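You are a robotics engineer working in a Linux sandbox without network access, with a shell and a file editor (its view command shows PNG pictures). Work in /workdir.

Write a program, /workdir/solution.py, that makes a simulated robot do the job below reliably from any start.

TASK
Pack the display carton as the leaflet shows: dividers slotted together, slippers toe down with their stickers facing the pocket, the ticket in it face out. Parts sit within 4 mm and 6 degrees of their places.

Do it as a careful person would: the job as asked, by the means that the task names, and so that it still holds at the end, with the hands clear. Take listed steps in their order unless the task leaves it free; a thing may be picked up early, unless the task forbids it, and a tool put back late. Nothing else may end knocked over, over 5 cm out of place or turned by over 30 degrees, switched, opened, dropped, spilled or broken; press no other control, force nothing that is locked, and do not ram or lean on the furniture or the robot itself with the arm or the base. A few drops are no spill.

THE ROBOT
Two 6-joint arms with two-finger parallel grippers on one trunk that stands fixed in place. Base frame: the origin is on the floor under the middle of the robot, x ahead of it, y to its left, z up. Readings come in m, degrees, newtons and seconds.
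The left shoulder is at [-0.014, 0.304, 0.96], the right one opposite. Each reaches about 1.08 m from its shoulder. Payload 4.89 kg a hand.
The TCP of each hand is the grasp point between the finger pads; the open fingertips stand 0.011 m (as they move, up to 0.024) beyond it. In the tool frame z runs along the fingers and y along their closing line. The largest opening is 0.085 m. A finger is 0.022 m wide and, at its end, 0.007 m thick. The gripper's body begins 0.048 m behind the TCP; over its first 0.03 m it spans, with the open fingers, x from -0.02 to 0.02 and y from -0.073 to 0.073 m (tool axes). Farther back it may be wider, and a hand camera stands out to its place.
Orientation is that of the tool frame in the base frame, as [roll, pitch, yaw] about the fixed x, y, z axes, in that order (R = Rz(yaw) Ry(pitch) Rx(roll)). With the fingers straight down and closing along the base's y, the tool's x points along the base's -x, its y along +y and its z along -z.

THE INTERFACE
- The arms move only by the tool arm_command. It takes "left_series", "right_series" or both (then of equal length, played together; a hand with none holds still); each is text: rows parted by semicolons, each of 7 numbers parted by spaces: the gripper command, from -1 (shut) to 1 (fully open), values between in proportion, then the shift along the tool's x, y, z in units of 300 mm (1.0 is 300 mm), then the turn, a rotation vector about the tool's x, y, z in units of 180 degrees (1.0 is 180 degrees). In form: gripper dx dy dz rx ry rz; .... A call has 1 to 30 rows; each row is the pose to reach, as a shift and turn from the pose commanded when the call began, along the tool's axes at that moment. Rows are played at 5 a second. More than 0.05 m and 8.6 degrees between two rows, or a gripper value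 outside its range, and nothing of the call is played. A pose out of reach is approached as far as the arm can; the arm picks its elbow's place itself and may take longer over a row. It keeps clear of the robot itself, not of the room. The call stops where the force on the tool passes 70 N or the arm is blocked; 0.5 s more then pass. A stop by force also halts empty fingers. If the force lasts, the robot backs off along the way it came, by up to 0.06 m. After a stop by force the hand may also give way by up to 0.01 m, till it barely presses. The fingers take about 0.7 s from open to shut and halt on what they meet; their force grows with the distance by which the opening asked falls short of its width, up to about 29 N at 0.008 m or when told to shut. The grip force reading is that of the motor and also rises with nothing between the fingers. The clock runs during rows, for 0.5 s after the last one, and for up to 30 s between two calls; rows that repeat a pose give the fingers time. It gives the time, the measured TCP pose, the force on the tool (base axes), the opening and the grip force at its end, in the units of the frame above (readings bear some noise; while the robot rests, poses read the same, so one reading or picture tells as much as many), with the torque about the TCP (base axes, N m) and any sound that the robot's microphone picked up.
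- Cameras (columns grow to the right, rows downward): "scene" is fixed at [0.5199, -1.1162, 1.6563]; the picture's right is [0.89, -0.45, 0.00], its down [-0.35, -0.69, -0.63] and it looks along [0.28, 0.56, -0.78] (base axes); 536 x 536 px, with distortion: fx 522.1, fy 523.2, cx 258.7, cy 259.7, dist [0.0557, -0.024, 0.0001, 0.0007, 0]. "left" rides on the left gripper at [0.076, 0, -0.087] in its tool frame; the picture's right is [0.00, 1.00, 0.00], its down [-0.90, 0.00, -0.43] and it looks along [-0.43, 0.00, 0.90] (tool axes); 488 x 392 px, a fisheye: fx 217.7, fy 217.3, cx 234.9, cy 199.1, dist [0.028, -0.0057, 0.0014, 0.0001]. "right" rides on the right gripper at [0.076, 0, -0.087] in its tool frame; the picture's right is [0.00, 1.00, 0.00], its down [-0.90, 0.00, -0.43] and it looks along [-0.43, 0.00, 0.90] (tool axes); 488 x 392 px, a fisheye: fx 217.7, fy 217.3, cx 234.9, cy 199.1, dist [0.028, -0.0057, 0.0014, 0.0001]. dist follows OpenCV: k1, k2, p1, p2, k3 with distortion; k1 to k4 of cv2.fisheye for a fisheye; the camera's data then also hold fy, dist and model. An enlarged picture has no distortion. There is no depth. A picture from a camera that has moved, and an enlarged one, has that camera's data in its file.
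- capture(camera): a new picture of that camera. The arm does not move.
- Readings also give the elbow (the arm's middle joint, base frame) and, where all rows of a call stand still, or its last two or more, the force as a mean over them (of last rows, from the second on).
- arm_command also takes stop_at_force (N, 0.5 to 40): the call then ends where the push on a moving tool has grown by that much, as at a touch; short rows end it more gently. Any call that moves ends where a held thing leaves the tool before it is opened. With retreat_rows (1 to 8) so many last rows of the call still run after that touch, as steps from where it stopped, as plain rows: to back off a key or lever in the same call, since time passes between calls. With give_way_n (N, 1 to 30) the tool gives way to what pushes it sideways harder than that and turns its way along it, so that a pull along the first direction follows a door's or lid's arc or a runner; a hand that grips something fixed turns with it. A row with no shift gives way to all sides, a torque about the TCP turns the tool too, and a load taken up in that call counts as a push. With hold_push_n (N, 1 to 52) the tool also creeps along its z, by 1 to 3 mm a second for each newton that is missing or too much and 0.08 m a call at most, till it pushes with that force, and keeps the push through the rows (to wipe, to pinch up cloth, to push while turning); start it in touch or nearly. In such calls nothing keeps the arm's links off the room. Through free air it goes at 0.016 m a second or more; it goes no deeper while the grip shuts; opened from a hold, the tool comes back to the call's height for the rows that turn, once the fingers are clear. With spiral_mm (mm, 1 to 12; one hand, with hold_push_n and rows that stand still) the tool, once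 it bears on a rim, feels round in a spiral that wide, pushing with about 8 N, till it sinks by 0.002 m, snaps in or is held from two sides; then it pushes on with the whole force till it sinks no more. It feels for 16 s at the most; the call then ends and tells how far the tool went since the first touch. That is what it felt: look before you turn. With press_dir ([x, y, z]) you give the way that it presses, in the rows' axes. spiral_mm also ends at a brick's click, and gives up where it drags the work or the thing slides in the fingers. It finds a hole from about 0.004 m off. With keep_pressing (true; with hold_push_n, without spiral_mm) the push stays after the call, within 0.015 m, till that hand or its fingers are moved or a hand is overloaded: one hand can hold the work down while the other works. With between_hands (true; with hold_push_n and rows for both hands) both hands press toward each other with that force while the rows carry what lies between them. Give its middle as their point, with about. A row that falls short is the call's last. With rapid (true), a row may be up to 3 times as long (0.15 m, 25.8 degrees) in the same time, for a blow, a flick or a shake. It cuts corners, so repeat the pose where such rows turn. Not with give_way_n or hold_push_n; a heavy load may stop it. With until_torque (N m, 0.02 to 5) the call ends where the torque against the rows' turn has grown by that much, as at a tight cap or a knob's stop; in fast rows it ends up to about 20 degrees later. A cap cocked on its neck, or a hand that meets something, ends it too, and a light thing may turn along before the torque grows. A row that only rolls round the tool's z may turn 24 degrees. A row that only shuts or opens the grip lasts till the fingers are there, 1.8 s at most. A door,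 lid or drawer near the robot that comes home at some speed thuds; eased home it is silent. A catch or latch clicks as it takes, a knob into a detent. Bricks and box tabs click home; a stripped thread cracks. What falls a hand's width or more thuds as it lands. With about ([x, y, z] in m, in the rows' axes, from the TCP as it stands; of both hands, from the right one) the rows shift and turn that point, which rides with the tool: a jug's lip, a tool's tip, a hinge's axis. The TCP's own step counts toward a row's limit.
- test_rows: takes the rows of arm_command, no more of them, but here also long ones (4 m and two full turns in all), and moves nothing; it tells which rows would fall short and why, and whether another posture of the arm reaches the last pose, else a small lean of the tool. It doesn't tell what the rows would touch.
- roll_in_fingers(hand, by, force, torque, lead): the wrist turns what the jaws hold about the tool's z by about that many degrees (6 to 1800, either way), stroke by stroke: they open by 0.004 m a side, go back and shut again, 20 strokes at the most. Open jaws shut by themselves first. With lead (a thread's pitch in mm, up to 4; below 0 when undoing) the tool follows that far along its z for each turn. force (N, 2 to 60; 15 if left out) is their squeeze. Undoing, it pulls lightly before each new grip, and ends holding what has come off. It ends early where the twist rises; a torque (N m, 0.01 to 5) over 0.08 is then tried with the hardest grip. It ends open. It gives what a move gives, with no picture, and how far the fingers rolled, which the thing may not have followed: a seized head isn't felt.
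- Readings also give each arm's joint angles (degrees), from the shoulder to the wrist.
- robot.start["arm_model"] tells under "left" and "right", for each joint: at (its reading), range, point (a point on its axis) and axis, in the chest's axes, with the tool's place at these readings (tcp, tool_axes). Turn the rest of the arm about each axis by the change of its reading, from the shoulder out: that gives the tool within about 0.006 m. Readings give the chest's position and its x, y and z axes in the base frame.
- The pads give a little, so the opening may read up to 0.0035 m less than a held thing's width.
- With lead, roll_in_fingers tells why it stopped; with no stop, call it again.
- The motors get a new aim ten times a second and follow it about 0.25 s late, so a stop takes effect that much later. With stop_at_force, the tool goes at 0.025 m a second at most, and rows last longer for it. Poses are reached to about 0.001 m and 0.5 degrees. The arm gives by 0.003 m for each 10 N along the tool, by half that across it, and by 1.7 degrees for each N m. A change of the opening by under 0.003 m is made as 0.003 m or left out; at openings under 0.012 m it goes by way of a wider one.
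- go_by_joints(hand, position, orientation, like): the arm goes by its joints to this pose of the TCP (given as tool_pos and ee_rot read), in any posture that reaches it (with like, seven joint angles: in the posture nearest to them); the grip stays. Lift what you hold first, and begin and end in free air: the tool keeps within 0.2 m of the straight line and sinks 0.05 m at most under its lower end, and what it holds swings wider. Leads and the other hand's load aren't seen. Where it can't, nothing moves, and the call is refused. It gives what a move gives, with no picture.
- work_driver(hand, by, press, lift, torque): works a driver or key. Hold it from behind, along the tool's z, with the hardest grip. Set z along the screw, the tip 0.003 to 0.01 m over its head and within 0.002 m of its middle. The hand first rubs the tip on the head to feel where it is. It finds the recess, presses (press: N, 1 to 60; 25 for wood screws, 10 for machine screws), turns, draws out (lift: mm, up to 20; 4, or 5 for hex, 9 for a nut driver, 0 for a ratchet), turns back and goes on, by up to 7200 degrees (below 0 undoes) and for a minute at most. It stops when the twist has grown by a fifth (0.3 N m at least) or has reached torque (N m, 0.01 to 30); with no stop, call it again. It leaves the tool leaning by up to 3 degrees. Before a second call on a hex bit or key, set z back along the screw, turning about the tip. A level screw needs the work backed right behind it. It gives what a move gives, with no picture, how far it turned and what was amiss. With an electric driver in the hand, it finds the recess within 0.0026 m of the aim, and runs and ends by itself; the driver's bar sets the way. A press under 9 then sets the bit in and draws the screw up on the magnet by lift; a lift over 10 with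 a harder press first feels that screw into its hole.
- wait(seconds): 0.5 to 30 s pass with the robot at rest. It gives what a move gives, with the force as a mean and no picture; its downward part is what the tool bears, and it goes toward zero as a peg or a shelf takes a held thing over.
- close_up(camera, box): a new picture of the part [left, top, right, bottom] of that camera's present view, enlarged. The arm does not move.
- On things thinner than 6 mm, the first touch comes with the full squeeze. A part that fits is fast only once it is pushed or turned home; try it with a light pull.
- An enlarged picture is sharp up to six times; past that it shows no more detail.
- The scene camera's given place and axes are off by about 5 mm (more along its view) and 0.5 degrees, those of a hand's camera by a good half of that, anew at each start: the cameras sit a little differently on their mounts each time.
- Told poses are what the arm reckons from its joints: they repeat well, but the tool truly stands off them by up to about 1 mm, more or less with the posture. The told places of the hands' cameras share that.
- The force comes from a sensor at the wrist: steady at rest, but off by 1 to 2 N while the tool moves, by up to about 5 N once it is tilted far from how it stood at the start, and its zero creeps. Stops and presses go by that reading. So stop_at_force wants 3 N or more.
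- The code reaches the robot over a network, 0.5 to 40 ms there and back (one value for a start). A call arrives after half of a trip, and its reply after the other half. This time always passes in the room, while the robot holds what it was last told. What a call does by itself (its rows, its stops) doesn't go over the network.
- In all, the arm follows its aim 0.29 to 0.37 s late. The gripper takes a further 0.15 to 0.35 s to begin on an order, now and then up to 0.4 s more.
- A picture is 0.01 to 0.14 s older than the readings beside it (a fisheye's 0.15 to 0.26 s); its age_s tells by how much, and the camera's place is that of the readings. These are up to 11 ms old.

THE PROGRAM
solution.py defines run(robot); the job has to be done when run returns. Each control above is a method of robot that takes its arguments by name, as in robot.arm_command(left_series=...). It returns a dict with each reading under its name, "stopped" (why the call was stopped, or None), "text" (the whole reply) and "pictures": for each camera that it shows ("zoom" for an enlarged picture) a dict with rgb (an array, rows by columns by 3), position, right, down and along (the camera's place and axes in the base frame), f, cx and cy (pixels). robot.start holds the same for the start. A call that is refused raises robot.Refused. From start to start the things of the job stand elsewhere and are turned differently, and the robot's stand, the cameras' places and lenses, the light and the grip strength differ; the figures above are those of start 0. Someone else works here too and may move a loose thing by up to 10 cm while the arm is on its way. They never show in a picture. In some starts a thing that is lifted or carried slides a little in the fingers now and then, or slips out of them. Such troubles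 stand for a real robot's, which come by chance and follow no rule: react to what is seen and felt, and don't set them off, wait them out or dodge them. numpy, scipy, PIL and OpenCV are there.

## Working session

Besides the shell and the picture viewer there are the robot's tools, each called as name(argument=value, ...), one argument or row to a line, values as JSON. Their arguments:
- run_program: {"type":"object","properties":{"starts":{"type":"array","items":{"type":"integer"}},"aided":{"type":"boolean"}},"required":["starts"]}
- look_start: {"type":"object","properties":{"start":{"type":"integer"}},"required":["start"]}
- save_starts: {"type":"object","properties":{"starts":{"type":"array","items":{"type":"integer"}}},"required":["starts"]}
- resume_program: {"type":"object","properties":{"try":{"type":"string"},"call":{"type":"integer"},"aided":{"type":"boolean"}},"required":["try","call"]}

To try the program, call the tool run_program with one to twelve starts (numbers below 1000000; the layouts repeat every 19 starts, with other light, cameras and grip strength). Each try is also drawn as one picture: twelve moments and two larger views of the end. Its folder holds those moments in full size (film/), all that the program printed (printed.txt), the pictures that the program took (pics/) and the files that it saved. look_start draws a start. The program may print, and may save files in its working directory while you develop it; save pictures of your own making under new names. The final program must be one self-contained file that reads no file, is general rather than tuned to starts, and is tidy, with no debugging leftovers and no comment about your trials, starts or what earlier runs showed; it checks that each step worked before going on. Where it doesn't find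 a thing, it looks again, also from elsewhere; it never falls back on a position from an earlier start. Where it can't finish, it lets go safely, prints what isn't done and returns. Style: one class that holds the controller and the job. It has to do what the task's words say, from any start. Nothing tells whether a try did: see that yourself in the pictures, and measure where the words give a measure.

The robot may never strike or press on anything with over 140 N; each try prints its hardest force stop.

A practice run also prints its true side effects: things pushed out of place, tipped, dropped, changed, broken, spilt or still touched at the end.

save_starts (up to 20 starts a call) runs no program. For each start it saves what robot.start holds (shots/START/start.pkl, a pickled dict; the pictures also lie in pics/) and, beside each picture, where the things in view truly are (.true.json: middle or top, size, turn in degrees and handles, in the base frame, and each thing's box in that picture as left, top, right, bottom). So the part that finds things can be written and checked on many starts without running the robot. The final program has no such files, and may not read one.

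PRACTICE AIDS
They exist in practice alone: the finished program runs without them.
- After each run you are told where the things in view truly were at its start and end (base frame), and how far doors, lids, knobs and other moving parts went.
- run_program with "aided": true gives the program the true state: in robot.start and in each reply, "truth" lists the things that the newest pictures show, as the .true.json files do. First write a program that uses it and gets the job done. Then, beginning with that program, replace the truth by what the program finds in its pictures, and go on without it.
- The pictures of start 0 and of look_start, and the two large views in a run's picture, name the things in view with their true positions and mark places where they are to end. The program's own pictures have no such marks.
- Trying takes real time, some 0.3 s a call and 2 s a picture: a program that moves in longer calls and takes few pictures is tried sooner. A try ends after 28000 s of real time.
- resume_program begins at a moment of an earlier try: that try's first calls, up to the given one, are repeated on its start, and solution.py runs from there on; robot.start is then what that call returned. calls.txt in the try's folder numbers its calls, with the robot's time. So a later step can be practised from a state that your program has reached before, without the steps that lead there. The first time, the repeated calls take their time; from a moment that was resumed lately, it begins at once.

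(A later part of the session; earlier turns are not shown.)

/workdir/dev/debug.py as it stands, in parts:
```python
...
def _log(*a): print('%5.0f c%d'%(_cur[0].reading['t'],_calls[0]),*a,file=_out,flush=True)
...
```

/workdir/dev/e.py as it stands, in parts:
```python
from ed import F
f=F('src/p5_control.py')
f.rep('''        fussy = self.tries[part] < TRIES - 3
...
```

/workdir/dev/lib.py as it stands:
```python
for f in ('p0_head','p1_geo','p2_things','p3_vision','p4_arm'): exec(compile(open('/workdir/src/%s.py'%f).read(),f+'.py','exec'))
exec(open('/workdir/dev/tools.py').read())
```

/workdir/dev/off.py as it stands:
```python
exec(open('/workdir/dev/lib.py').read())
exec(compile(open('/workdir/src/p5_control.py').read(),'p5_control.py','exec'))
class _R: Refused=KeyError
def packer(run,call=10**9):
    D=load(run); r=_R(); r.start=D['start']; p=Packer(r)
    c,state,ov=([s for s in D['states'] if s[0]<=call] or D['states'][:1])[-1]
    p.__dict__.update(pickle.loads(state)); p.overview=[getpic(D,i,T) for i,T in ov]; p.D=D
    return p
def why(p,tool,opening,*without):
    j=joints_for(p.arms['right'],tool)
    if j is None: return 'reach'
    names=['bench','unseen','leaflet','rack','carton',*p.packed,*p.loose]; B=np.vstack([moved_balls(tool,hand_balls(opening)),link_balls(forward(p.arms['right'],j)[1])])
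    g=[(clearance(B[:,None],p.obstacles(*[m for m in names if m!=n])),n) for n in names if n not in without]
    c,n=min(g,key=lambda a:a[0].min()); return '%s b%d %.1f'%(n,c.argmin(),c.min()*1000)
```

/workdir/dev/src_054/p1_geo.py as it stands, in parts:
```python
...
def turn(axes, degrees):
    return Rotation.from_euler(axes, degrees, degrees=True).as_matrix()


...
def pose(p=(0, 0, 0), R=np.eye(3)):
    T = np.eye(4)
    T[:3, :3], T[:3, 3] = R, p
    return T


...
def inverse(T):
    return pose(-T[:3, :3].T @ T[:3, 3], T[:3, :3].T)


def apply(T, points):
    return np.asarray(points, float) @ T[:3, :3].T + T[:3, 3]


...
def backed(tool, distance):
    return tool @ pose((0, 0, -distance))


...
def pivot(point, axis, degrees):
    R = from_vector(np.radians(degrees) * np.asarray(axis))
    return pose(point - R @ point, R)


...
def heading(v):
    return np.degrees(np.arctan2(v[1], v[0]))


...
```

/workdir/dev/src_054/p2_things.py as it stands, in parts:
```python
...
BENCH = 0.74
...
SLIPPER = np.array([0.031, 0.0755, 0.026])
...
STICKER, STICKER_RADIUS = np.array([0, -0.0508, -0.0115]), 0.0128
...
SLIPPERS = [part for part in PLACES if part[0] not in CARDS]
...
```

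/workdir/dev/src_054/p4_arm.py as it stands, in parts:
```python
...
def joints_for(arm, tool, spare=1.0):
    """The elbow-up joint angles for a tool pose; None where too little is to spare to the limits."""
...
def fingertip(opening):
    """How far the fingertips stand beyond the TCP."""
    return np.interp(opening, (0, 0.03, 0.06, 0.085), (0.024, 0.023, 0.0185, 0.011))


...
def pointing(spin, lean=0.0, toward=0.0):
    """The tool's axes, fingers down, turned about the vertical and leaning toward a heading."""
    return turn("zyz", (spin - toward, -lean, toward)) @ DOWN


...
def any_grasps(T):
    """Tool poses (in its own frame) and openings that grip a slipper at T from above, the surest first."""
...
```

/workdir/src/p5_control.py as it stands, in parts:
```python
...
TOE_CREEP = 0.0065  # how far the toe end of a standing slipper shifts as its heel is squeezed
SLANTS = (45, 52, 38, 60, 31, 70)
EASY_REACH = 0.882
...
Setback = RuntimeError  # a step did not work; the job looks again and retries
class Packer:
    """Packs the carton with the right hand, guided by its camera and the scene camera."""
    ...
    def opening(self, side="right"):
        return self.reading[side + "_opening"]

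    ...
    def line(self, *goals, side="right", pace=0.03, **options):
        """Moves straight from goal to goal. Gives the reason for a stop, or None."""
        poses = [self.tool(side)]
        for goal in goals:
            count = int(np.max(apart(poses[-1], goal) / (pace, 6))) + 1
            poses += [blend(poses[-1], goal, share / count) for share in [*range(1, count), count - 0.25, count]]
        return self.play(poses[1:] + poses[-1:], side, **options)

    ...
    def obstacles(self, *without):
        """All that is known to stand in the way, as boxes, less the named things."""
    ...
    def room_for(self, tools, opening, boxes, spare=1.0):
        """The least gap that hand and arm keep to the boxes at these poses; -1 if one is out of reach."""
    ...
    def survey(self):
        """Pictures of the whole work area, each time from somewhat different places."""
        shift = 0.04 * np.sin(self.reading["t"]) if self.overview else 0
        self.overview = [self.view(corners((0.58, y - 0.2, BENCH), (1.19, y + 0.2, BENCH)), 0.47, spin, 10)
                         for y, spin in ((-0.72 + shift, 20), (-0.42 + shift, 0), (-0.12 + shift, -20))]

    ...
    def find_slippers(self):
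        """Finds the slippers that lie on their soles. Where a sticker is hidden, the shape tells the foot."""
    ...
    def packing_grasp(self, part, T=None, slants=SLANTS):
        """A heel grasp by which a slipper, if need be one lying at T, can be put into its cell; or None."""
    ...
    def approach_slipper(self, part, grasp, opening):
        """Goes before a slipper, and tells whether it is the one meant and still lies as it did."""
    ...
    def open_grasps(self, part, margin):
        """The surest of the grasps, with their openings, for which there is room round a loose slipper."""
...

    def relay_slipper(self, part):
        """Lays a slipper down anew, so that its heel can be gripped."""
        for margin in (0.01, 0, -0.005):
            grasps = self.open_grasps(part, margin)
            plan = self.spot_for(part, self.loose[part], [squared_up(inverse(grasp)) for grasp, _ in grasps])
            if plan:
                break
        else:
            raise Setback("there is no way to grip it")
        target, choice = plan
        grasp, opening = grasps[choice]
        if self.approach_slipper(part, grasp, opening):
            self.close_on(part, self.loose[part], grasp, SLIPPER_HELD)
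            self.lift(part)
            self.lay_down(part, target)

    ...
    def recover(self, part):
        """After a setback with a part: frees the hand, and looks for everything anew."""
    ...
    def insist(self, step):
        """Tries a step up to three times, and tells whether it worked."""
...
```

```bash
cd /workdir && cat > dev/t_far.py <<'EOF'
exec(open('/workdir/dev/off.py').read())
p=packer('/workdir/runs/054_start64/log.pkl',320); part=('right','green'); arm=p.arms['right']; sh=arm['points'][0]
print('shoulder',sh.round(3).tolist(),'leaflet',p.leaflet[:2,3].round(3).tolist(),heading(p.leaflet[:3,0]))
for lean in (30,45,58,66,70,74,78):
    best=0
    for r in np.arange(0.9,1.4,0.004):
        tip=np.r_[sh[:2]+r*turn('z',-20)[:2,0],BENCH+0.003+0.011*np.sin(np.radians(lean))]
        for spin in (0,180):
            tool=backed(pose(tip,pointing(spin-20,lean,-20)),fingertip(0.03))
            if joints_for(arm,tool,1) is not None: best=r,spin,p.room_for([tool],0.06,[p.bench])
            if joints_for(arm,tool,.3) is not None: far=r
    print(lean,'%.3f %d %.3f'%best,'far %.3f'%far)
T=pose((1.166,-0.749,.766),turn('z',-139))
import collections
c=collections.Counter(why(p,T@G,o,part).split(' ')[0] for G,o in any_grasps(T) if o==0.08); print(c, np.hypot(*(apply(T,(0,-.074,0))-sh)[:2]))
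for G,o in any_grasps(T):
    w=why(p,T@G,o,part)
    if w!='reach' and float(w.split()[-1])>-12: print(o,G[:3,2].round(2).tolist(),G[:3,1].round(2).tolist(),w)
EOF
python dev/t_far.py | head -30; grep -n "def pointing" -A8 src/*.py; grep -h "opening" runs/0{44,46,48,51,54}*/out.txt | grep -v "\[ *-\?[0-9]\.[0-9]\? \+-\?[0-9]\.[0-9]\? " | wc -l; for f in runs/0{44,46,48,51,52,53,54}*/out.txt; do grep -B6 "SETBACK in relay_slipper.*\(come up\|get hold\)" $f | grep " opening" | sed "s|^|${f:5:12} |" | cut -c1-100; done
```

```text
src/p4_arm.py:126:def pointing(spin, lean=0.0, toward=0.0):
src/p4_arm.py-127-    """The tool's axes, fingers down, turned about the vertical and leaning toward a heading."""
src/p4_arm.py-128-    return turn("zyz", (spin - toward, -lean, toward)) @ DOWN
src/p4_arm.py-129-
src/p4_arm.py-130-
src/p4_arm.py-131-def heel_grasp(slant):
src/p4_arm.py-132-    """The tool in a slipper's frame, gripping the sides of the heel and slanted toward the toe."""
src/p4_arm.py-133-    lowest = 0.003 + 0.011 * np.sin(np.radians(slant)) - SLIPPER[2]
src/p4_arm.py-134-    return backed(pose((0, -0.035, lowest), pointing(-90, slant, 90)), fingertip(0.03))
12
046_start66/   285 c146   opening 29.3 37.2 [-29.3 -12.5 -10.7  -0.6  -0.2  32.2]
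048_start83/   561 c290   opening 29.2 30.4 [-31.6 -15.1  -4.5  -0.3  -0.1  38.8]
053_start85/   245 c112   opening 32.9 38.1 [-28.6 -11.5  -7.1  -0.7  -0.2  32. ]
054_start121   477 c236   opening 32.6 34.0 [-32.  -17.4  -8.7  -0.9  -0.3  38.6]
054_start121   512 c254   opening 32.6 32.7 [-29.9 -14.3  -6.5  -0.5  -0.2  36.9]
054_start64/   509 c254   opening 37.2 18.3 [-31.5 -15.6  -5.8  -0.4  -0.1  38.9]Traceback (most recent call last):
  File "/workdir/dev/t_far.py", line 2, in <module>
    p=packer('/workdir/runs/054_start64/log.pkl',320); part=('right','green'); arm=p.arms['right']; sh=arm['points'][0]
  File "<string>", line 7, in packer
AttributeError: Can't get attribute 'Refused' on <module '__main__' from '/workdir/dev/t_far.py'>
```

```bash
cd /workdir && sed -i 's/^class _R: Refused=KeyError/class Refused(Exception): pass\nclass _R: Refused=Refused/' dev/off.py && python dev/t_far.py | head -30; grep -h "opening" runs/0{44,46,48,51,54}*/out.txt | grep -v "\[ *-\?[0-9]\.[0-9]\? \+-\?[0-9]\.[0-9]\? "
```

```text
shoulder [0.06, -0.42, 0.96] leaflet [1.006, -0.443] -90.01784243391396
30 1.040 180 0.008 far 1.044
45 1.076 0 0.008 far 1.076
58 1.084 0 -0.018 far 1.088
66 1.084 0 -0.038 far 1.084
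70 1.076 0 -0.052 far 1.080
74 1.072 0 -0.071 far 1.076
78 1.064 0 -0.091 far 1.068
Counter({'reach': 522}) 1.0923546637585873
  285 c146   opening 29.3 37.2 [-29.3 -12.5 -10.7  -0.6  -0.2  32.2]
  414 c204   opening 32.0 19.6 [ 18.1  -3.6  -1.7  -0.1   0.  -21.1]
  561 c290   opening 29.2 30.4 [-31.6 -15.1  -4.5  -0.3  -0.1  38.8]
  599 c308   opening 29.6 30.2 [-20.8  -4.3  -1.9  -0.2  -0.   21.4]
  223 c106   opening 32.8 14.9 [-32.7 -15.5  -1.7  -0.1  -0.1  38.7]
 1097 c560   opening 23.4 42.7 [ 1.  13.3  0.6  0.4 -0.  -0. ]
 1244 c636   opening 23.4 38.6 [-0.4 13.4  0.2  0.3  0.   0. ]
  477 c236   opening 32.6 34.0 [-32.  -17.4  -8.7  -0.9  -0.3  38.6]
  512 c254   opening 32.6 32.7 [-29.9 -14.3  -6.5  -0.5  -0.2  36.9]
  225 c111   opening 27.2 38.0 [-26.7  -9.8  -1.1  -0.5  -0.1  32. ]
  509 c254   opening 37.2 18.3 [-31.5 -15.6  -5.8  -0.4  -0.1  38.9]
  141 c67   opening 15.5 37.8 [ 22.4 -42.7   7.9 -14.4   0.1  39.5]
```

```bash
cd /workdir && python - <<'EOF'
p='src/p5_control.py'; s=open(p).read()
def rep(a,b):
    global s
    assert s.count(a)==1,(a,s.count(a)); s=s.replace(a,b)
rep('''    def relay_slipper(self, part):
''','''    def swing_into_line(self, part, grasp):
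        """Where the fingers would pinch a heel askew, pushes it aside till they won't. Gives the grasp then."""
        T, askew = self.loose[part], (heading(grasp[:3, 1]) + 90) % 180 - 90
        turned = pivot(STICKER, (0, 0, 1), askew)
        swung = T @ turned @ pose((SWING_RADIUS * np.radians(askew), 0, 0))
        tool = swung @ inverse(turned) @ grasp
        if (T[2, 2] < 0.99 or grasp[1, 3] > -0.03 or not 15 < abs(askew) < 50
                or self.room_for([tool], self.opening(), self.obstacles(part), 0.3) < 0):
            return grasp
        if self.line(T @ grasp, tool, stop_at_force=8):
            raise Setback("the fingers met something on their way in")
        self.loose[part] = swung
        return inverse(turned) @ grasp

    def relay_slipper(self, part):
''')
rep('''        if self.approach_slipper(part, grasp, opening):
            self.close_on''','''        if self.approach_slipper(part, grasp, opening):
            grasp = self.swing_into_line(part, grasp)
            self.close_on''')
rep('''SLANTS = (''','''SWING_RADIUS = 0.095  # from the heel of a lying slipper to the point it turns about when the heel is pushed aside
SLANTS = (''')
open(p,'w').write(s)
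EOF
awk 'length>120' src/*.py; grep -l "3[0-9]\.[0-9]\]$" runs/0{44,46,48,51,53,54}*/out.txt | head -0; for f in runs/0{44,46,48,51,53,54}*/out.txt; do grep " opening .* -\?[234][0-9]\.[0-9 ]\]" $f | sed "s|^|${f:5:12} |" | cut -c1-32; done
cat > dev/j_far.py <<'EOF'
def job(p):
    p.insist(p.set_up); sh=p.arms['right']['points'][0]
    for part in SLIPPERS:
        if part in p.loose and p.packing_grasp(part,p.loose[part]) is None and np.hypot(*(p.loose[part][:3,3]-sh)[:2])>0.95:
            try: p.relay_slipper(part); _log('EXP ok',part)
            except Exception as e: _log('EXP FAIL',part,e); p.recover(part)
    part=('right','green')
    for r,yaw in ((1.03,45),(1.03,-45),(1.0,60),(1.0,-60),(1.04,30),(1.04,-30),(1.02,-52),(1.02,52)):
        try:
            T=pose((*(sh[:2]+r*turn('z',-22)[:2,0]),BENCH+SLIPPER[2]),turn('z',-22-90+yaw)); keep=p.loose[part]; p.loose[part]=T
            G=(p.open_grasps(part,0) or [None])[0]; p.loose[part]=keep
            if G is None or G[1]!=0.08: _log('EXP skip',r,yaw,G and G[1]); continue
            og=p.open_grasps; p.open_grasps=lambda *a:[G]
            if p.room_for([keep@G[0],backed(keep@G[0],.07)],0.08,p.obstacles(part))<0: _log('EXP no room',r,yaw); del p.open_grasps; continue
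            try: p.relay_slipper(part); p.survey(); p.find_slippers()
            finally: del p.open_grasps
            _log('EXP ok',r,yaw,round(heading(G[0][:3,1])))
        except Exception as e: _log('EXP FAIL',r,yaw,e); p.recover(part)
EOF
./build.sh dev/debug.py dev/j_far.py
```

```text
046_start66/   285 c146   openin
046_start67/   414 c204   openin
048_start83/   561 c290   openin
048_start83/   599 c308   openin
048_start84/   223 c106   openin
053_start85/   245 c112   openin
054_start121   477 c236   openin
054_start121   512 c254   openin
054_start123   225 c111   openin
054_start124   402 c193   openin
054_start64/   509 c254   openin
054_start99/   141 c67   opening
1926 solution.py
```

run_program(
  starts=[121,85,66,124],
  aided=true,
)

```text
start 121: the program ran to its end; ended at 99 s after 38 calls; force stops 0; side effects: none; picture: runs/055_start121/film.png
truly, at the start (base frame, m): display carton middle [0.905, -0.43, 0.782], turned -95.0 degrees; long divider middle [0.738, -0.42, 0.786], turned -90.0 degrees; size ticket middle [0.648, -0.497, 0.789], turned -90.0 degrees; short divider middle [0.693, -0.343, 0.786], turned -90.0 degrees; short divider middle [0.693, -0.497, 0.786], turned -90.0 degrees; short divider middle [0.648, -0.343, 0.786], turned -90.0 degrees; left yellow toddler slipper middle [0.966, -0.099, 0.766], turned 94.0 degrees; right yellow toddler slipper middle [0.71, -0.636, 0.766], turned -90.0 degrees; left pink toddler slipper middle [0.741, -0.779, 0.766], turned 56.0 degrees; right pink toddler slipper middle [0.91, -0.223, 0.766], turned -99.0 degrees; left blue toddler slipper middle [0.883, -0.642, 0.766], turned -85.0 degrees; right blue toddler slipper middle [0.716, -0.154, 0.766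], turned -116.0 degrees; left green toddler slipper middle [0.728, 0.009, 0.766], turned 163.0 degrees; right green toddler slipper middle [1.062, -0.788, 0.766], turned -159.0 degrees; hinge pin middle [0.68, 0.16, 0.757], turned -90.0 degrees; cartridge fuse middle [0.675, 0.234, 0.759], turned -90.0 degrees
truly, at the end (base frame, m): display carton middle [0.905, -0.43, 0.782], turned -95.0 degrees; long divider middle [0.738, -0.42, 0.786], turned -90.0 degrees; size ticket middle [0.648, -0.497, 0.789], turned -90.0 degrees; short divider middle [0.693, -0.343, 0.786], turned -90.0 degrees; short divider middle [0.693, -0.497, 0.786], turned -90.0 degrees; short divider middle [0.648, -0.343, 0.786], turned -90.0 degrees; left yellow toddler slipper middle [0.93, -0.06, 0.766], turned -1.0 degrees; right yellow toddler slipper middle [0.71, -0.636, 0.766], turned -90.0 degrees; left pink toddler slipper middle [0.741, -0.779, 0.766], turned 56.0 degrees; right pink toddler slipper middle [0.91, -0.223, 0.766], turned -99.0 degrees; left blue toddler slipper middle [0.883, -0.642, 0.766], turned -85.0 degrees; right blue toddler slipper middle [0.716, -0.154, 0.766], turned -116.0 degrees; left green toddler slipper middle [0.728, 0.009, 0.766], turned 163.0 degrees; right green toddler slipper middle [0.933, -0.763, 0.766], turned -111.0 degrees; leaflet middle [1.114, -0.439, 0.873], turned -88.0 degrees; insulating bar middle [0.74, 0.49, 0.765], turned -90.0 degrees

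start 85: the program ran to its end; ended at 38 s after 19 calls; force stops 0; side effects: none; picture: runs/055_start85/film.png
truly, at the start (base frame, m): display carton middle [0.878, -0.473, 0.782], turned -83.0 degrees; long divider middle [0.738, -0.47, 0.786], turned -90.0 degrees; size ticket middle [0.648, -0.547, 0.789], turned -90.0 degrees; short divider middle [0.693, -0.393, 0.786], turned -90.0 degrees; short divider middle [0.693, -0.547, 0.786], turned -90.0 degrees; short divider middle [0.648, -0.393, 0.786], turned -90.0 degrees; left yellow toddler slipper middle [0.969, -0.103, 0.766], turned -34.0 degrees; right yellow toddler slipper middle [0.722, -0.702, 0.766], turned -97.0 degrees; left pink toddler slipper middle [0.73, -0.833, 0.766], turned -86.0 degrees; right pink toddler slipper middle [0.884, -0.249, 0.766], turned 89.0 degrees; left blue toddler slipper middle [0.911, -0.689, 0.766], turned -92.0 degrees; right blue toddler slipper middle [0.693, -0.197, 0.766], turned -67.0 degrees; left green toddler slipper middle [0.746, -0.069, 0.766], turned 69.0 degrees; right green toddler slipper middle [0.967, -0.826, 0.766], turned -141.0 degrees; hinge pin middle [0.679, 0.11, 0.757], turned -90.0 degrees; cartridge fuse middle [0.675, 0.184, 0.759], turned -90.0 degrees
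truly, at the end (base frame, m): display carton middle [0.878, -0.473, 0.782], turned -83.0 degrees; long divider middle [0.738, -0.47, 0.786], turned -90.0 degrees; size ticket middle [0.648, -0.547, 0.789], turned -90.0 degrees; short divider middle [0.693, -0.393, 0.786], turned -90.0 degrees; short divider middle [0.693, -0.547, 0.786], turned -90.0 degrees; short divider middle [0.648, -0.393, 0.786], turned -90.0 degrees; left yellow toddler slipper middle [0.969, -0.103, 0.766], turned -34.0 degrees; right yellow toddler slipper middle [0.722, -0.702, 0.766], turned -97.0 degrees; left pink toddler slipper middle [0.73, -0.833, 0.766], turned -86.0 degrees; right pink toddler slipper middle [0.884, -0.249, 0.766], turned 89.0 degrees; left blue toddler slipper middle [0.911, -0.689, 0.766], turned -92.0 degrees; right blue toddler slipper middle [0.693, -0.197, 0.766], turned -67.0 degrees; left green toddler slipper middle [0.746, -0.069, 0.766], turned 69.0 degrees; right green toddler slipper middle [0.967, -0.826, 0.766], turned -141.0 degrees; insulating bar middle [0.74, 0.44, 0.765], turned -90.0 degrees

start 66: the program ran to its end; ended at 36 s after 19 calls; force stops 0; side effects: none; picture: runs/055_start66/film.png
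truly, at the start (base frame, m): display carton middle [0.878, -0.474, 0.782], turned -83.0 degrees; long divider middle [0.738, -0.47, 0.786], turned -90.0 degrees; size ticket middle [0.648, -0.547, 0.789], turned -90.0 degrees; short divider middle [0.693, -0.393, 0.786], turned -90.0 degrees; short divider middle [0.693, -0.547, 0.786], turned -90.0 degrees; short divider middle [0.648, -0.393, 0.786], turned -90.0 degrees; left yellow toddler slipper middle [0.969, -0.103, 0.766], turned -34.0 degrees; right yellow toddler slipper middle [0.722, -0.702, 0.766], turned -97.0 degrees; left pink toddler slipper middle [0.73, -0.834, 0.766], turned -86.0 degrees; right pink toddler slipper middle [0.884, -0.249, 0.766], turned 89.0 degrees; left blue toddler slipper middle [0.911, -0.689, 0.766], turned -92.0 degrees; right blue toddler slipper middle [0.693, -0.197, 0.766], turned -68.0 degrees; left green toddler slipper middle [0.746, -0.069, 0.766], turned 69.0 degrees; right green toddler slipper middle [0.967, -0.826, 0.766], turned -141.0 degrees; hinge pin middle [0.68, 0.11, 0.757], turned -90.0 degrees; cartridge fuse middle [0.675, 0.184, 0.759], turned -90.0 degrees
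truly, at the end (base frame, m): display carton middle [0.878, -0.474, 0.782], turned -83.0 degrees; long divider middle [0.738, -0.47, 0.786], turned -90.0 degrees; size ticket middle [0.648, -0.547, 0.789], turned -90.0 degrees; short divider middle [0.693, -0.393, 0.786], turned -90.0 degrees; short divider middle [0.693, -0.547, 0.786], turned -90.0 degrees; short divider middle [0.648, -0.393, 0.786], turned -90.0 degrees; left yellow toddler slipper middle [0.969, -0.103, 0.766], turned -34.0 degrees; right yellow toddler slipper middle [0.722, -0.702, 0.766], turned -97.0 degrees; left pink toddler slipper middle [0.73, -0.834, 0.766], turned -86.0 degrees; right pink toddler slipper middle [0.884, -0.249, 0.766], turned 89.0 degrees; left blue toddler slipper middle [0.911, -0.689, 0.766], turned -92.0 degrees; right blue toddler slipper middle [0.693, -0.197, 0.766], turned -68.0 degrees; left green toddler slipper middle [0.746, -0.069, 0.766], turned 69.0 degrees; right green toddler slipper middle [0.967, -0.826, 0.766], turned -141.0 degrees; insulating bar middle [0.74, 0.44, 0.765], turned -90.0 degrees; leaflet middle [1.117, -0.475, 0.873], turned -88.0 degrees

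start 124: the program ran to its end; ended at 97 s after 37 calls; force stops 0; side effects: none; picture: runs/055_start124/film.png
truly, at the start (base frame, m): display carton middle [0.876, -0.428, 0.782], turned -82.0 degrees; long divider middle [0.738, -0.42, 0.786], turned -90.0 degrees; size ticket middle [0.648, -0.497, 0.789], turned -90.0 degrees; short divider middle [0.693, -0.343, 0.786], turned -90.0 degrees; short divider middle [0.693, -0.497, 0.786], turned -90.0 degrees; short divider middle [0.648, -0.343, 0.786], turned -90.0 degrees; left yellow toddler slipper middle [0.985, -0.04, 0.766], turned -142.0 degrees; right yellow toddler slipper middle [0.684, -0.654, 0.766], turned -84.0 degrees; left pink toddler slipper middle [0.741, -0.789, 0.766], turned -178.0 degrees; right pink toddler slipper middle [0.918, -0.207, 0.766], turned -83.0 degrees; left blue toddler slipper middle [0.896, -0.639, 0.766], turned -88.0 degrees; right blue toddler slipper middle [0.701, -0.209, 0.766], turned -98.0 degrees; left green toddler slipper middle [0.808, -0.069, 0.766], turned 128.0 degrees; right green toddler slipper middle [1.006, -0.782, 0.766], turned -16.0 degrees; hinge pin middle [0.679, 0.16, 0.757], turned -90.0 degrees; cartridge fuse middle [0.675, 0.234, 0.759], turned -90.0 degrees
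truly, at the end (base frame, m): display carton middle [0.876, -0.428, 0.782], turned -82.0 degrees; long divider middle [0.738, -0.42, 0.786], turned -90.0 degrees; size ticket middle [0.648, -0.497, 0.789], turned -90.0 degrees; short divider middle [0.693, -0.343, 0.786], turned -90.0 degrees; short divider middle [0.693, -0.497, 0.786], turned -90.0 degrees; short divider middle [0.648, -0.343, 0.786], turned -90.0 degrees; left yellow toddler slipper middle [0.931, 0.0, 0.766], turned -120.0 degrees; right yellow toddler slipper middle [0.684, -0.654, 0.766], turned -84.0 degrees; left pink toddler slipper middle [0.741, -0.789, 0.766], turned -178.0 degrees; right pink toddler slipper middle [0.918, -0.207, 0.766], turned -83.0 degrees; left blue toddler slipper middle [0.896, -0.639, 0.766], turned -88.0 degrees; right blue toddler slipper middle [0.701, -0.209, 0.766], turned -98.0 degrees; left green toddler slipper middle [0.808, -0.069, 0.766], turned 128.0 degrees; right green toddler slipper middle [0.931, -0.78, 0.766], turned -40.0 degrees; leaflet middle [1.125, -0.439, 0.873], turned -90.0 degrees; insulating bar middle [0.74, 0.49, 0.765], turned -90.0 degrees
```

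```bash
cd /workdir; for s in 121 124 85; do grep "EXP\|MOVED right green\| opening\|SETB" runs/055_start$s/out.txt | cut -c1-165 | head -14; done; grep -B14 "SETBACK in relay" runs/053_start85/out.txt | grep -v " fit" | cut -c1-150 | head -12
```

```text
   60 c23   opening 33.7 30.9 [-0.2 -0.7 -0.4 -3.8  0.  -0.8]
   72 c28 EXP ok ('left', 'yellow')
   80 c31 MOVED right green toddler slipper [1.062, -0.788, 0.766] -159.0 -> [1.055, -0.824, 0.766] -139.0 0 [0.74, 0.792] tool [1.01, -0.8, 0.77]
   87 c33 MOVED right green toddler slipper [1.055, -0.824, 0.766] -138.0 -> [1.054, -0.834, 0.766] -132.0 4 [0.738, 0.794] tool [1.01, -0.8, 0.77]
   90 c33   opening 30.0 32.7 [-0.  -0.1 -1.6 -0.1 -0.  -0. ]
   99 c38 EXP ok ('right', 'green')
   99 c38 EXP skip 1.03 45 0.085
   99 c38 EXP skip 1.03 -45 0.085
   99 c38 EXP skip 1.0 60 0.085
   99 c38 EXP skip 1.0 -60 0.085
   99 c38 EXP skip 1.04 30 0.085
   99 c38 EXP skip 1.04 -30 0.085
   99 c38 EXP skip 1.02 -52 0.085
   99 c38 EXP skip 1.02 52 0.085
   64 c23   opening 36.0 17.6 [-0.9  0.6 -4.5  3.  -0.2 -1.3]
   74 c28 EXP ok ('left', 'yellow')
   87 c32   opening 36.7 17.7 [ 0.1 -0.7 -2.3  0.7  0.3  0.3]
   97 c37 EXP ok ('right', 'green')
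   97 c37 EXP skip 1.03 45 0.085
   97 c37 EXP skip 1.03 -45 0.085
   97 c37 EXP skip 1.0 60 0.085
   97 c37 EXP skip 1.0 -60 0.085
   97 c37 EXP skip 1.04 30 0.085
   97 c37 EXP skip 1.04 -30 0.085
   97 c37 EXP skip 1.02 -52 0.085
   97 c37 EXP skip 1.02 52 0.085
   38 c19 EXP skip 1.03 45 0.085
   38 c19 EXP skip 1.03 -45 0.085
   38 c19 EXP skip 1.0 60 0.085
   38 c19 EXP skip 1.0 -60 0.085
   38 c19 EXP skip 1.04 30 0.085
   38 c19 EXP skip 1.04 -30 0.085
   38 c19 EXP skip 1.02 -52 0.085
   38 c19 EXP skip 1.02 52 0.085
  229 c108 PLACED ('left', 'green') [ 1.2 -1.4  0.3  1.6 -1.9  0.2] 
  229 c108 arrange_carton
  229 c108 pack_part ('left', 'blue')
  229 c108 take_slipper ('left', 'blue')
  229 c108 relay_slipper ('left', 'blue')
  229 c108 open_grasps ('left', 'blue') 0.01
  229 c108 spot_for ('left', 'blue')
  229 c108 approach_slipper ('left', 'blue') 0.08
  238 c110 close_on ('left', 'blue') (0.004, 0.066)
  242 c112 MOVED left blue toddler slipper [0.911, -0.689, 0.766] -92.0 -> [0.914, -0.674, 0.765] -84.0 3 [0.735, 0.796] tool [0.86, -0.69, 0.77]
  245 c112   opening 32.9 38.1 [-28.6 -11.5  -7.1  -0.7  -0.2  32. ]
  245 c113 MOVED left blue toddler slipper [0.914, -0.674, 0.765] -84.0 -> [0.914, -0.668, 0.766] -69.0 1 [0.739, 0.792] tool [0.86, -0.69, 0.8]
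```

```bash
cd /workdir && sed -i 's/^SWING_RADIUS = 0.095 /SWING_RADIUS = 0.125 /' src/p5_control.py && cat > dev/j_far.py <<'EOF'
def job(p):
    global any_grasps
    p.insist(p.set_up); every=any_grasps
    for k,part in enumerate([('left','blue'),('right','green')]+SLIPPERS+SLIPPERS):
        lo,hi=((30,47),(-47,-30),(16,28),(-28,-16))[(k+k//10)%4]
        if k>1: any_grasps=lambda T:[(G,o) for G,o in every(T) if o==0.08 and G[2,2]>-0.75 and lo<(heading(G[:3,1])+90)%180-90<hi]
        try: p.relay_slipper(part); _log('EXP ok',part,lo)
        except Exception as e:
            _log('EXP FAIL',part,e)
            if 'no way' not in str(e): p.recover(part)
_sw=Packer.swing_into_line
def _swl(s,part,G):
    H=_sw(s,part,G); _log('SWING %.0f'%((heading(G[:3,1])+90)%180-90),'none' if H is G else 'to %.0f'%heading(s.loose[part][:3,0])); return H
Packer.swing_into_line=_swl
_lift=Packer.lift
def _lf(s,part):
    _lift(s,part); t=[t for t in _truth['now'] if t['name'].startswith(' '.join(part))]; T=s.tool()@s.held[part]
    if t: _log('LIFTED off',apply(inverse(T),t[0]['centre'])*1e3,'yaw %.0f tilt %s w %.0f'%((t[0]['yaw']-heading(T[:3,0])+180)%360-180,t[0]['tilt'],s.opening()*1e3))
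Packer.lift=_lf
EOF
./build.sh dev/debug.py dev/j_far.py
```

```text
1927 solution.py
```

run_program(
  starts=[64,85],
  aided=true,
)

```text
start 64: the program ran to its end; ended at 173 s after 64 calls; force stops 0; side effects: none; picture: runs/056_start64/film.png
truly, at the start (base frame, m): display carton middle [0.906, -0.43, 0.782], turned -95.0 degrees; long divider middle [0.738, -0.42, 0.786], turned -90.0 degrees; size ticket middle [0.648, -0.497, 0.789], turned -90.0 degrees; short divider middle [0.693, -0.343, 0.786], turned -90.0 degrees; short divider middle [0.693, -0.497, 0.786], turned -90.0 degrees; short divider middle [0.648, -0.343, 0.786], turned -90.0 degrees; left yellow toddler slipper middle [0.966, -0.099, 0.766], turned 94.0 degrees; right yellow toddler slipper middle [0.71, -0.635, 0.766], turned -90.0 degrees; left pink toddler slipper middle [0.741, -0.778, 0.766], turned 56.0 degrees; right pink toddler slipper middle [0.91, -0.223, 0.766], turned -99.0 degrees; left blue toddler slipper middle [0.884, -0.642, 0.766], turned -85.0 degrees; right blue toddler slipper middle [0.716, -0.154, 0.766], turned -116.0 degrees; left green toddler slipper middle [0.728, 0.01, 0.766], turned 163.0 degrees; right green toddler slipper middle [1.063, -0.788, 0.766], turned -159.0 degrees; hinge pin middle [0.679, 0.16, 0.757], turned -90.0 degrees; cartridge fuse middle [0.675, 0.234, 0.759], turned -90.0 degrees
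truly, at the end (base frame, m): display carton middle [0.906, -0.43, 0.782], turned -95.0 degrees; long divider middle [0.738, -0.42, 0.786], turned -90.0 degrees; size ticket middle [0.648, -0.497, 0.789], turned -90.0 degrees; short divider middle [0.693, -0.343, 0.786], turned -90.0 degrees; short divider middle [0.693, -0.497, 0.786], turned -90.0 degrees; short divider middle [0.648, -0.343, 0.786], turned -90.0 degrees; left yellow toddler slipper middle [0.966, -0.099, 0.766], turned 94.0 degrees; right yellow toddler slipper middle [0.71, -0.635, 0.766], turned -90.0 degrees; left pink toddler slipper middle [0.741, -0.778, 0.766], turned 56.0 degrees; right pink toddler slipper middle [0.91, -0.223, 0.766], turned -99.0 degrees; left blue toddler slipper middle [0.922, -0.663, 0.766], turned -82.0 degrees; right blue toddler slipper middle [0.733, -0.196, 0.766], turned -155.0 degrees; left green toddler slipper middle [0.728, 0.01, 0.766], turned 163.0 degrees; right green toddler slipper middle [1.063, -0.788, 0.766], turned -159.0 degrees; leaflet middle [1.114, -0.438, 0.873], turned -88.0 degrees; insulating bar middle [0.74, 0.49, 0.765], turned -90.0 degrees

start 85: the program ran to its end; ended at 287 s after 113 calls; force stops 0; side effects: none; picture: runs/056_start85/film.png
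truly, at the start (base frame, m): display carton middle [0.878, -0.473, 0.782], turned -83.0 degrees; long divider middle [0.738, -0.47, 0.786], turned -90.0 degrees; size ticket middle [0.648, -0.547, 0.789], turned -90.0 degrees; short divider middle [0.693, -0.393, 0.786], turned -90.0 degrees; short divider middle [0.693, -0.547, 0.786], turned -90.0 degrees; short divider middle [0.648, -0.393, 0.786], turned -90.0 degrees; left yellow toddler slipper middle [0.969, -0.103, 0.766], turned -34.0 degrees; right yellow toddler slipper middle [0.722, -0.702, 0.766], turned -97.0 degrees; left pink toddler slipper middle [0.73, -0.833, 0.766], turned -86.0 degrees; right pink toddler slipper middle [0.884, -0.249, 0.766], turned 89.0 degrees; left blue toddler slipper middle [0.911, -0.689, 0.766], turned -92.0 degrees; right blue toddler slipper middle [0.693, -0.197, 0.766], turned -67.0 degrees; left green toddler slipper middle [0.746, -0.069, 0.766], turned 69.0 degrees; right green toddler slipper middle [0.967, -0.826, 0.766], turned -141.0 degrees; hinge pin middle [0.679, 0.11, 0.757], turned -90.0 degrees; cartridge fuse middle [0.675, 0.184, 0.759], turned -90.0 degrees
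truly, at the end (base frame, m): display carton middle [0.878, -0.473, 0.782], turned -83.0 degrees; long divider middle [0.738, -0.47, 0.786], turned -90.0 degrees; size ticket middle [0.648, -0.547, 0.789], turned -90.0 degrees; short divider middle [0.693, -0.393, 0.786], turned -90.0 degrees; short divider middle [0.693, -0.547, 0.786], turned -90.0 degrees; short divider middle [0.648, -0.393, 0.786], turned -90.0 degrees; left yellow toddler slipper middle [0.931, -0.079, 0.766], turned 2.0 degrees; right yellow toddler slipper middle [0.74, -0.689, 0.766], turned -105.0 degrees; left pink toddler slipper middle [0.747, -0.849, 0.766], turned -92.0 degrees; right pink toddler slipper middle [0.884, -0.249, 0.766], turned 89.0 degrees; left blue toddler slipper middle [0.941, -0.682, 0.766], turned -79.0 degrees; right blue toddler slipper middle [0.736, -0.156, 0.766], turned -79.0 degrees; left green toddler slipper middle [0.746, -0.069, 0.766], turned 69.0 degrees; right green toddler slipper middle [0.931, -0.84, 0.766], turned -161.0 degrees; hinge pin middle [0.679, 0.11, 0.757], turned -90.0 degrees; timer knob middle [0.77, 0.07, 0.749], turned -90.0 degrees
```

```bash
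cd /workdir && ls runs | tail -5 && grep -h "EXP\|SWING\|LIFTED\|SETBACK" runs/056*/out.txt | cut -c1-220 | head -60; cat dev/j_far.py
```

```text
055_start124
055_start66
055_start85
056_start64
056_start85
   55 c21 SWING -90 none
   62 c24 LIFTED off [-0.2 -0.1 -1.3] yaw -0 tilt 1 w 33
   70 c28 EXP ok ('left', 'blue') 30
   70 c28 SETBACK in relay_slipper ('right', 'green') there is no way to grip it
   70 c28 EXP FAIL ('right', 'green') there is no way to grip it
   70 c28 SETBACK in relay_slipper ('left', 'green') there is no way to grip it
   70 c28 EXP FAIL ('left', 'green') there is no way to grip it
   70 c28 SETBACK in relay_slipper ('left', 'blue') there is no way to grip it
   70 c28 EXP FAIL ('left', 'blue') there is no way to grip it
   70 c28 SETBACK in relay_slipper ('left', 'pink') there is no way to grip it
   70 c28 EXP FAIL ('left', 'pink') there is no way to grip it
   70 c28 SETBACK in relay_slipper ('left', 'yellow') there is no way to grip it
   70 c28 EXP FAIL ('left', 'yellow') there is no way to grip it
   70 c28 SETBACK in relay_slipper ('right', 'yellow') there is no way to grip it
   70 c28 EXP FAIL ('right', 'yellow') there is no way to grip it
   70 c28 SETBACK in relay_slipper ('right', 'pink') there is no way to grip it
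   70 c28 EXP FAIL ('right', 'pink') there is no way to grip it
   87 c31 SWING 41 none
   96 c34 LIFTED off [ 21.2  22.2 -10.8] yaw -15 tilt 14 w 26
  106 c38 EXP ok ('right', 'blue') 30
  106 c38 SETBACK in relay_slipper ('right', 'green') there is no way to grip it
  106 c38 EXP FAIL ('right', 'green') there is no way to grip it
  106 c38 SETBACK in relay_slipper ('left', 'green') there is no way to grip it
  106 c38 EXP FAIL ('left', 'green') there is no way to grip it
  124 c42 SWING 35 to -45
  129 c45 LIFTED off [ 6.3 20.5  0. ] yaw -2 tilt 1 w 28
  138 c49 EXP ok ('left', 'blue') 30
  138 c49 SETBACK in relay_slipper ('left', 'pink') there is no way to grip it
  138 c49 EXP FAIL ('left', 'pink') there is no way to grip it
  138 c49 SETBACK in relay_slipper ('left', 'yellow') there is no way to grip it
  138 c49 EXP FAIL ('left', 'yellow') there is no way to grip it
  138 c49 SETBACK in relay_slipper ('right', 'yellow') there is no way to grip it
  138 c49 EXP FAIL ('right', 'yellow') there is no way to grip it
  138 c49 SETBACK in relay_slipper ('right', 'pink') there is no way to grip it
  138 c49 EXP FAIL ('right', 'pink') there is no way to grip it
  156 c52 SETBACK in approach_slipper ('right', 'blue') it is not where it was
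  156 c52 EXP FAIL ('right', 'blue') it is not where it was
  173 c64 SETBACK in relay_slipper ('right', 'green') there is no way to grip it
  173 c64 EXP FAIL ('right', 'green') there is no way to grip it
   55 c21 SWING -90 none
   63 c24 LIFTED off [ 0.8 -0.8 -0.3] yaw -1 tilt 0 w 30
   70 c28 EXP ok ('left', 'blue') 30
   80 c31 SWING 2 none
   88 c34 LIFTED off [-2.4  0.7 -0.6] yaw -2 tilt 0 w 35
   96 c38 EXP ok ('right', 'green') -47
   96 c38 SETBACK in relay_slipper ('left', 'green') there is no way to grip it
   96 c38 EXP FAIL ('left', 'green') there is no way to grip it
   96 c38 SETBACK in relay_slipper ('left', 'blue') there is no way to grip it
   96 c38 EXP FAIL ('left', 'blue') there is no way to grip it
  116 c42 SWING 40 to -45
  121 c45 LIFTED off [13.3 25.   1.8] yaw -10 tilt 1 w 25
  130 c49 EXP ok ('left', 'pink') 30
  130 c49 SETBACK in relay_slipper ('left', 'yellow') there is no way to grip it
  130 c49 EXP FAIL ('left', 'yellow') there is no way to grip it
  139 c52 SWING 23 to -75
  145 c55 LIFTED off [-0.8 10.9 -0.9] yaw 4 tilt 0 w 27
  152 c59 EXP ok ('right', 'yellow') 16
  152 c59 SETBACK in relay_slipper ('right', 'pink') there is no way to grip it
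  152 c59 EXP FAIL ('right', 'pink') there is no way to grip it
  159 c61 SWING 38 none
def job(p):
    global any_grasps
    p.insist(p.set_up); every=any_grasps
    for k,part in enumerate([('left','blue'),('right','green')]+SLIPPERS+SLIPPERS):
        lo,hi=((30,47),(-47,-30),(16,28),(-28,-16))[(k+k//10)%4]
        if k>1: any_grasps=lambda T:[(G,o) for G,o in every(T) if o==0.08 and G[2,2]>-0.75 and lo<(heading(G[:3,1])+90)%180-90<hi]
        try: p.relay_slipper(part); _log('EXP ok',part,lo)
        except Exception as e:
            _log('EXP FAIL',part,e)
            if 'no way' not in str(e): p.recover(part)
_sw=Packer.swing_into_line
def _swl(s,part,G):
    H=_sw(s,part,G); _log('SWING %.0f'%((heading(G[:3,1])+90)%180-90),'none' if H is G else 'to %.0f'%heading(s.loose[part][:3,0])); return H
Packer.swing_into_line=_swl
_lift=Packer.lift
def _lf(s,part):
    _lift(s,part); t=[t for t in _truth['now'] if t['name'].startswith(' '.join(part))]; T=s.tool()@s.held[part]
    if t: _log('LIFTED off',apply(inverse(T),t[0]['centre'])*1e3,'yaw %.0f tilt %s w %.0f'%((t[0]['yaw']-heading(T[:3,0])+180)%360-180,t[0]['tilt'],s.opening()*1e3))
Packer.lift=_lf
```

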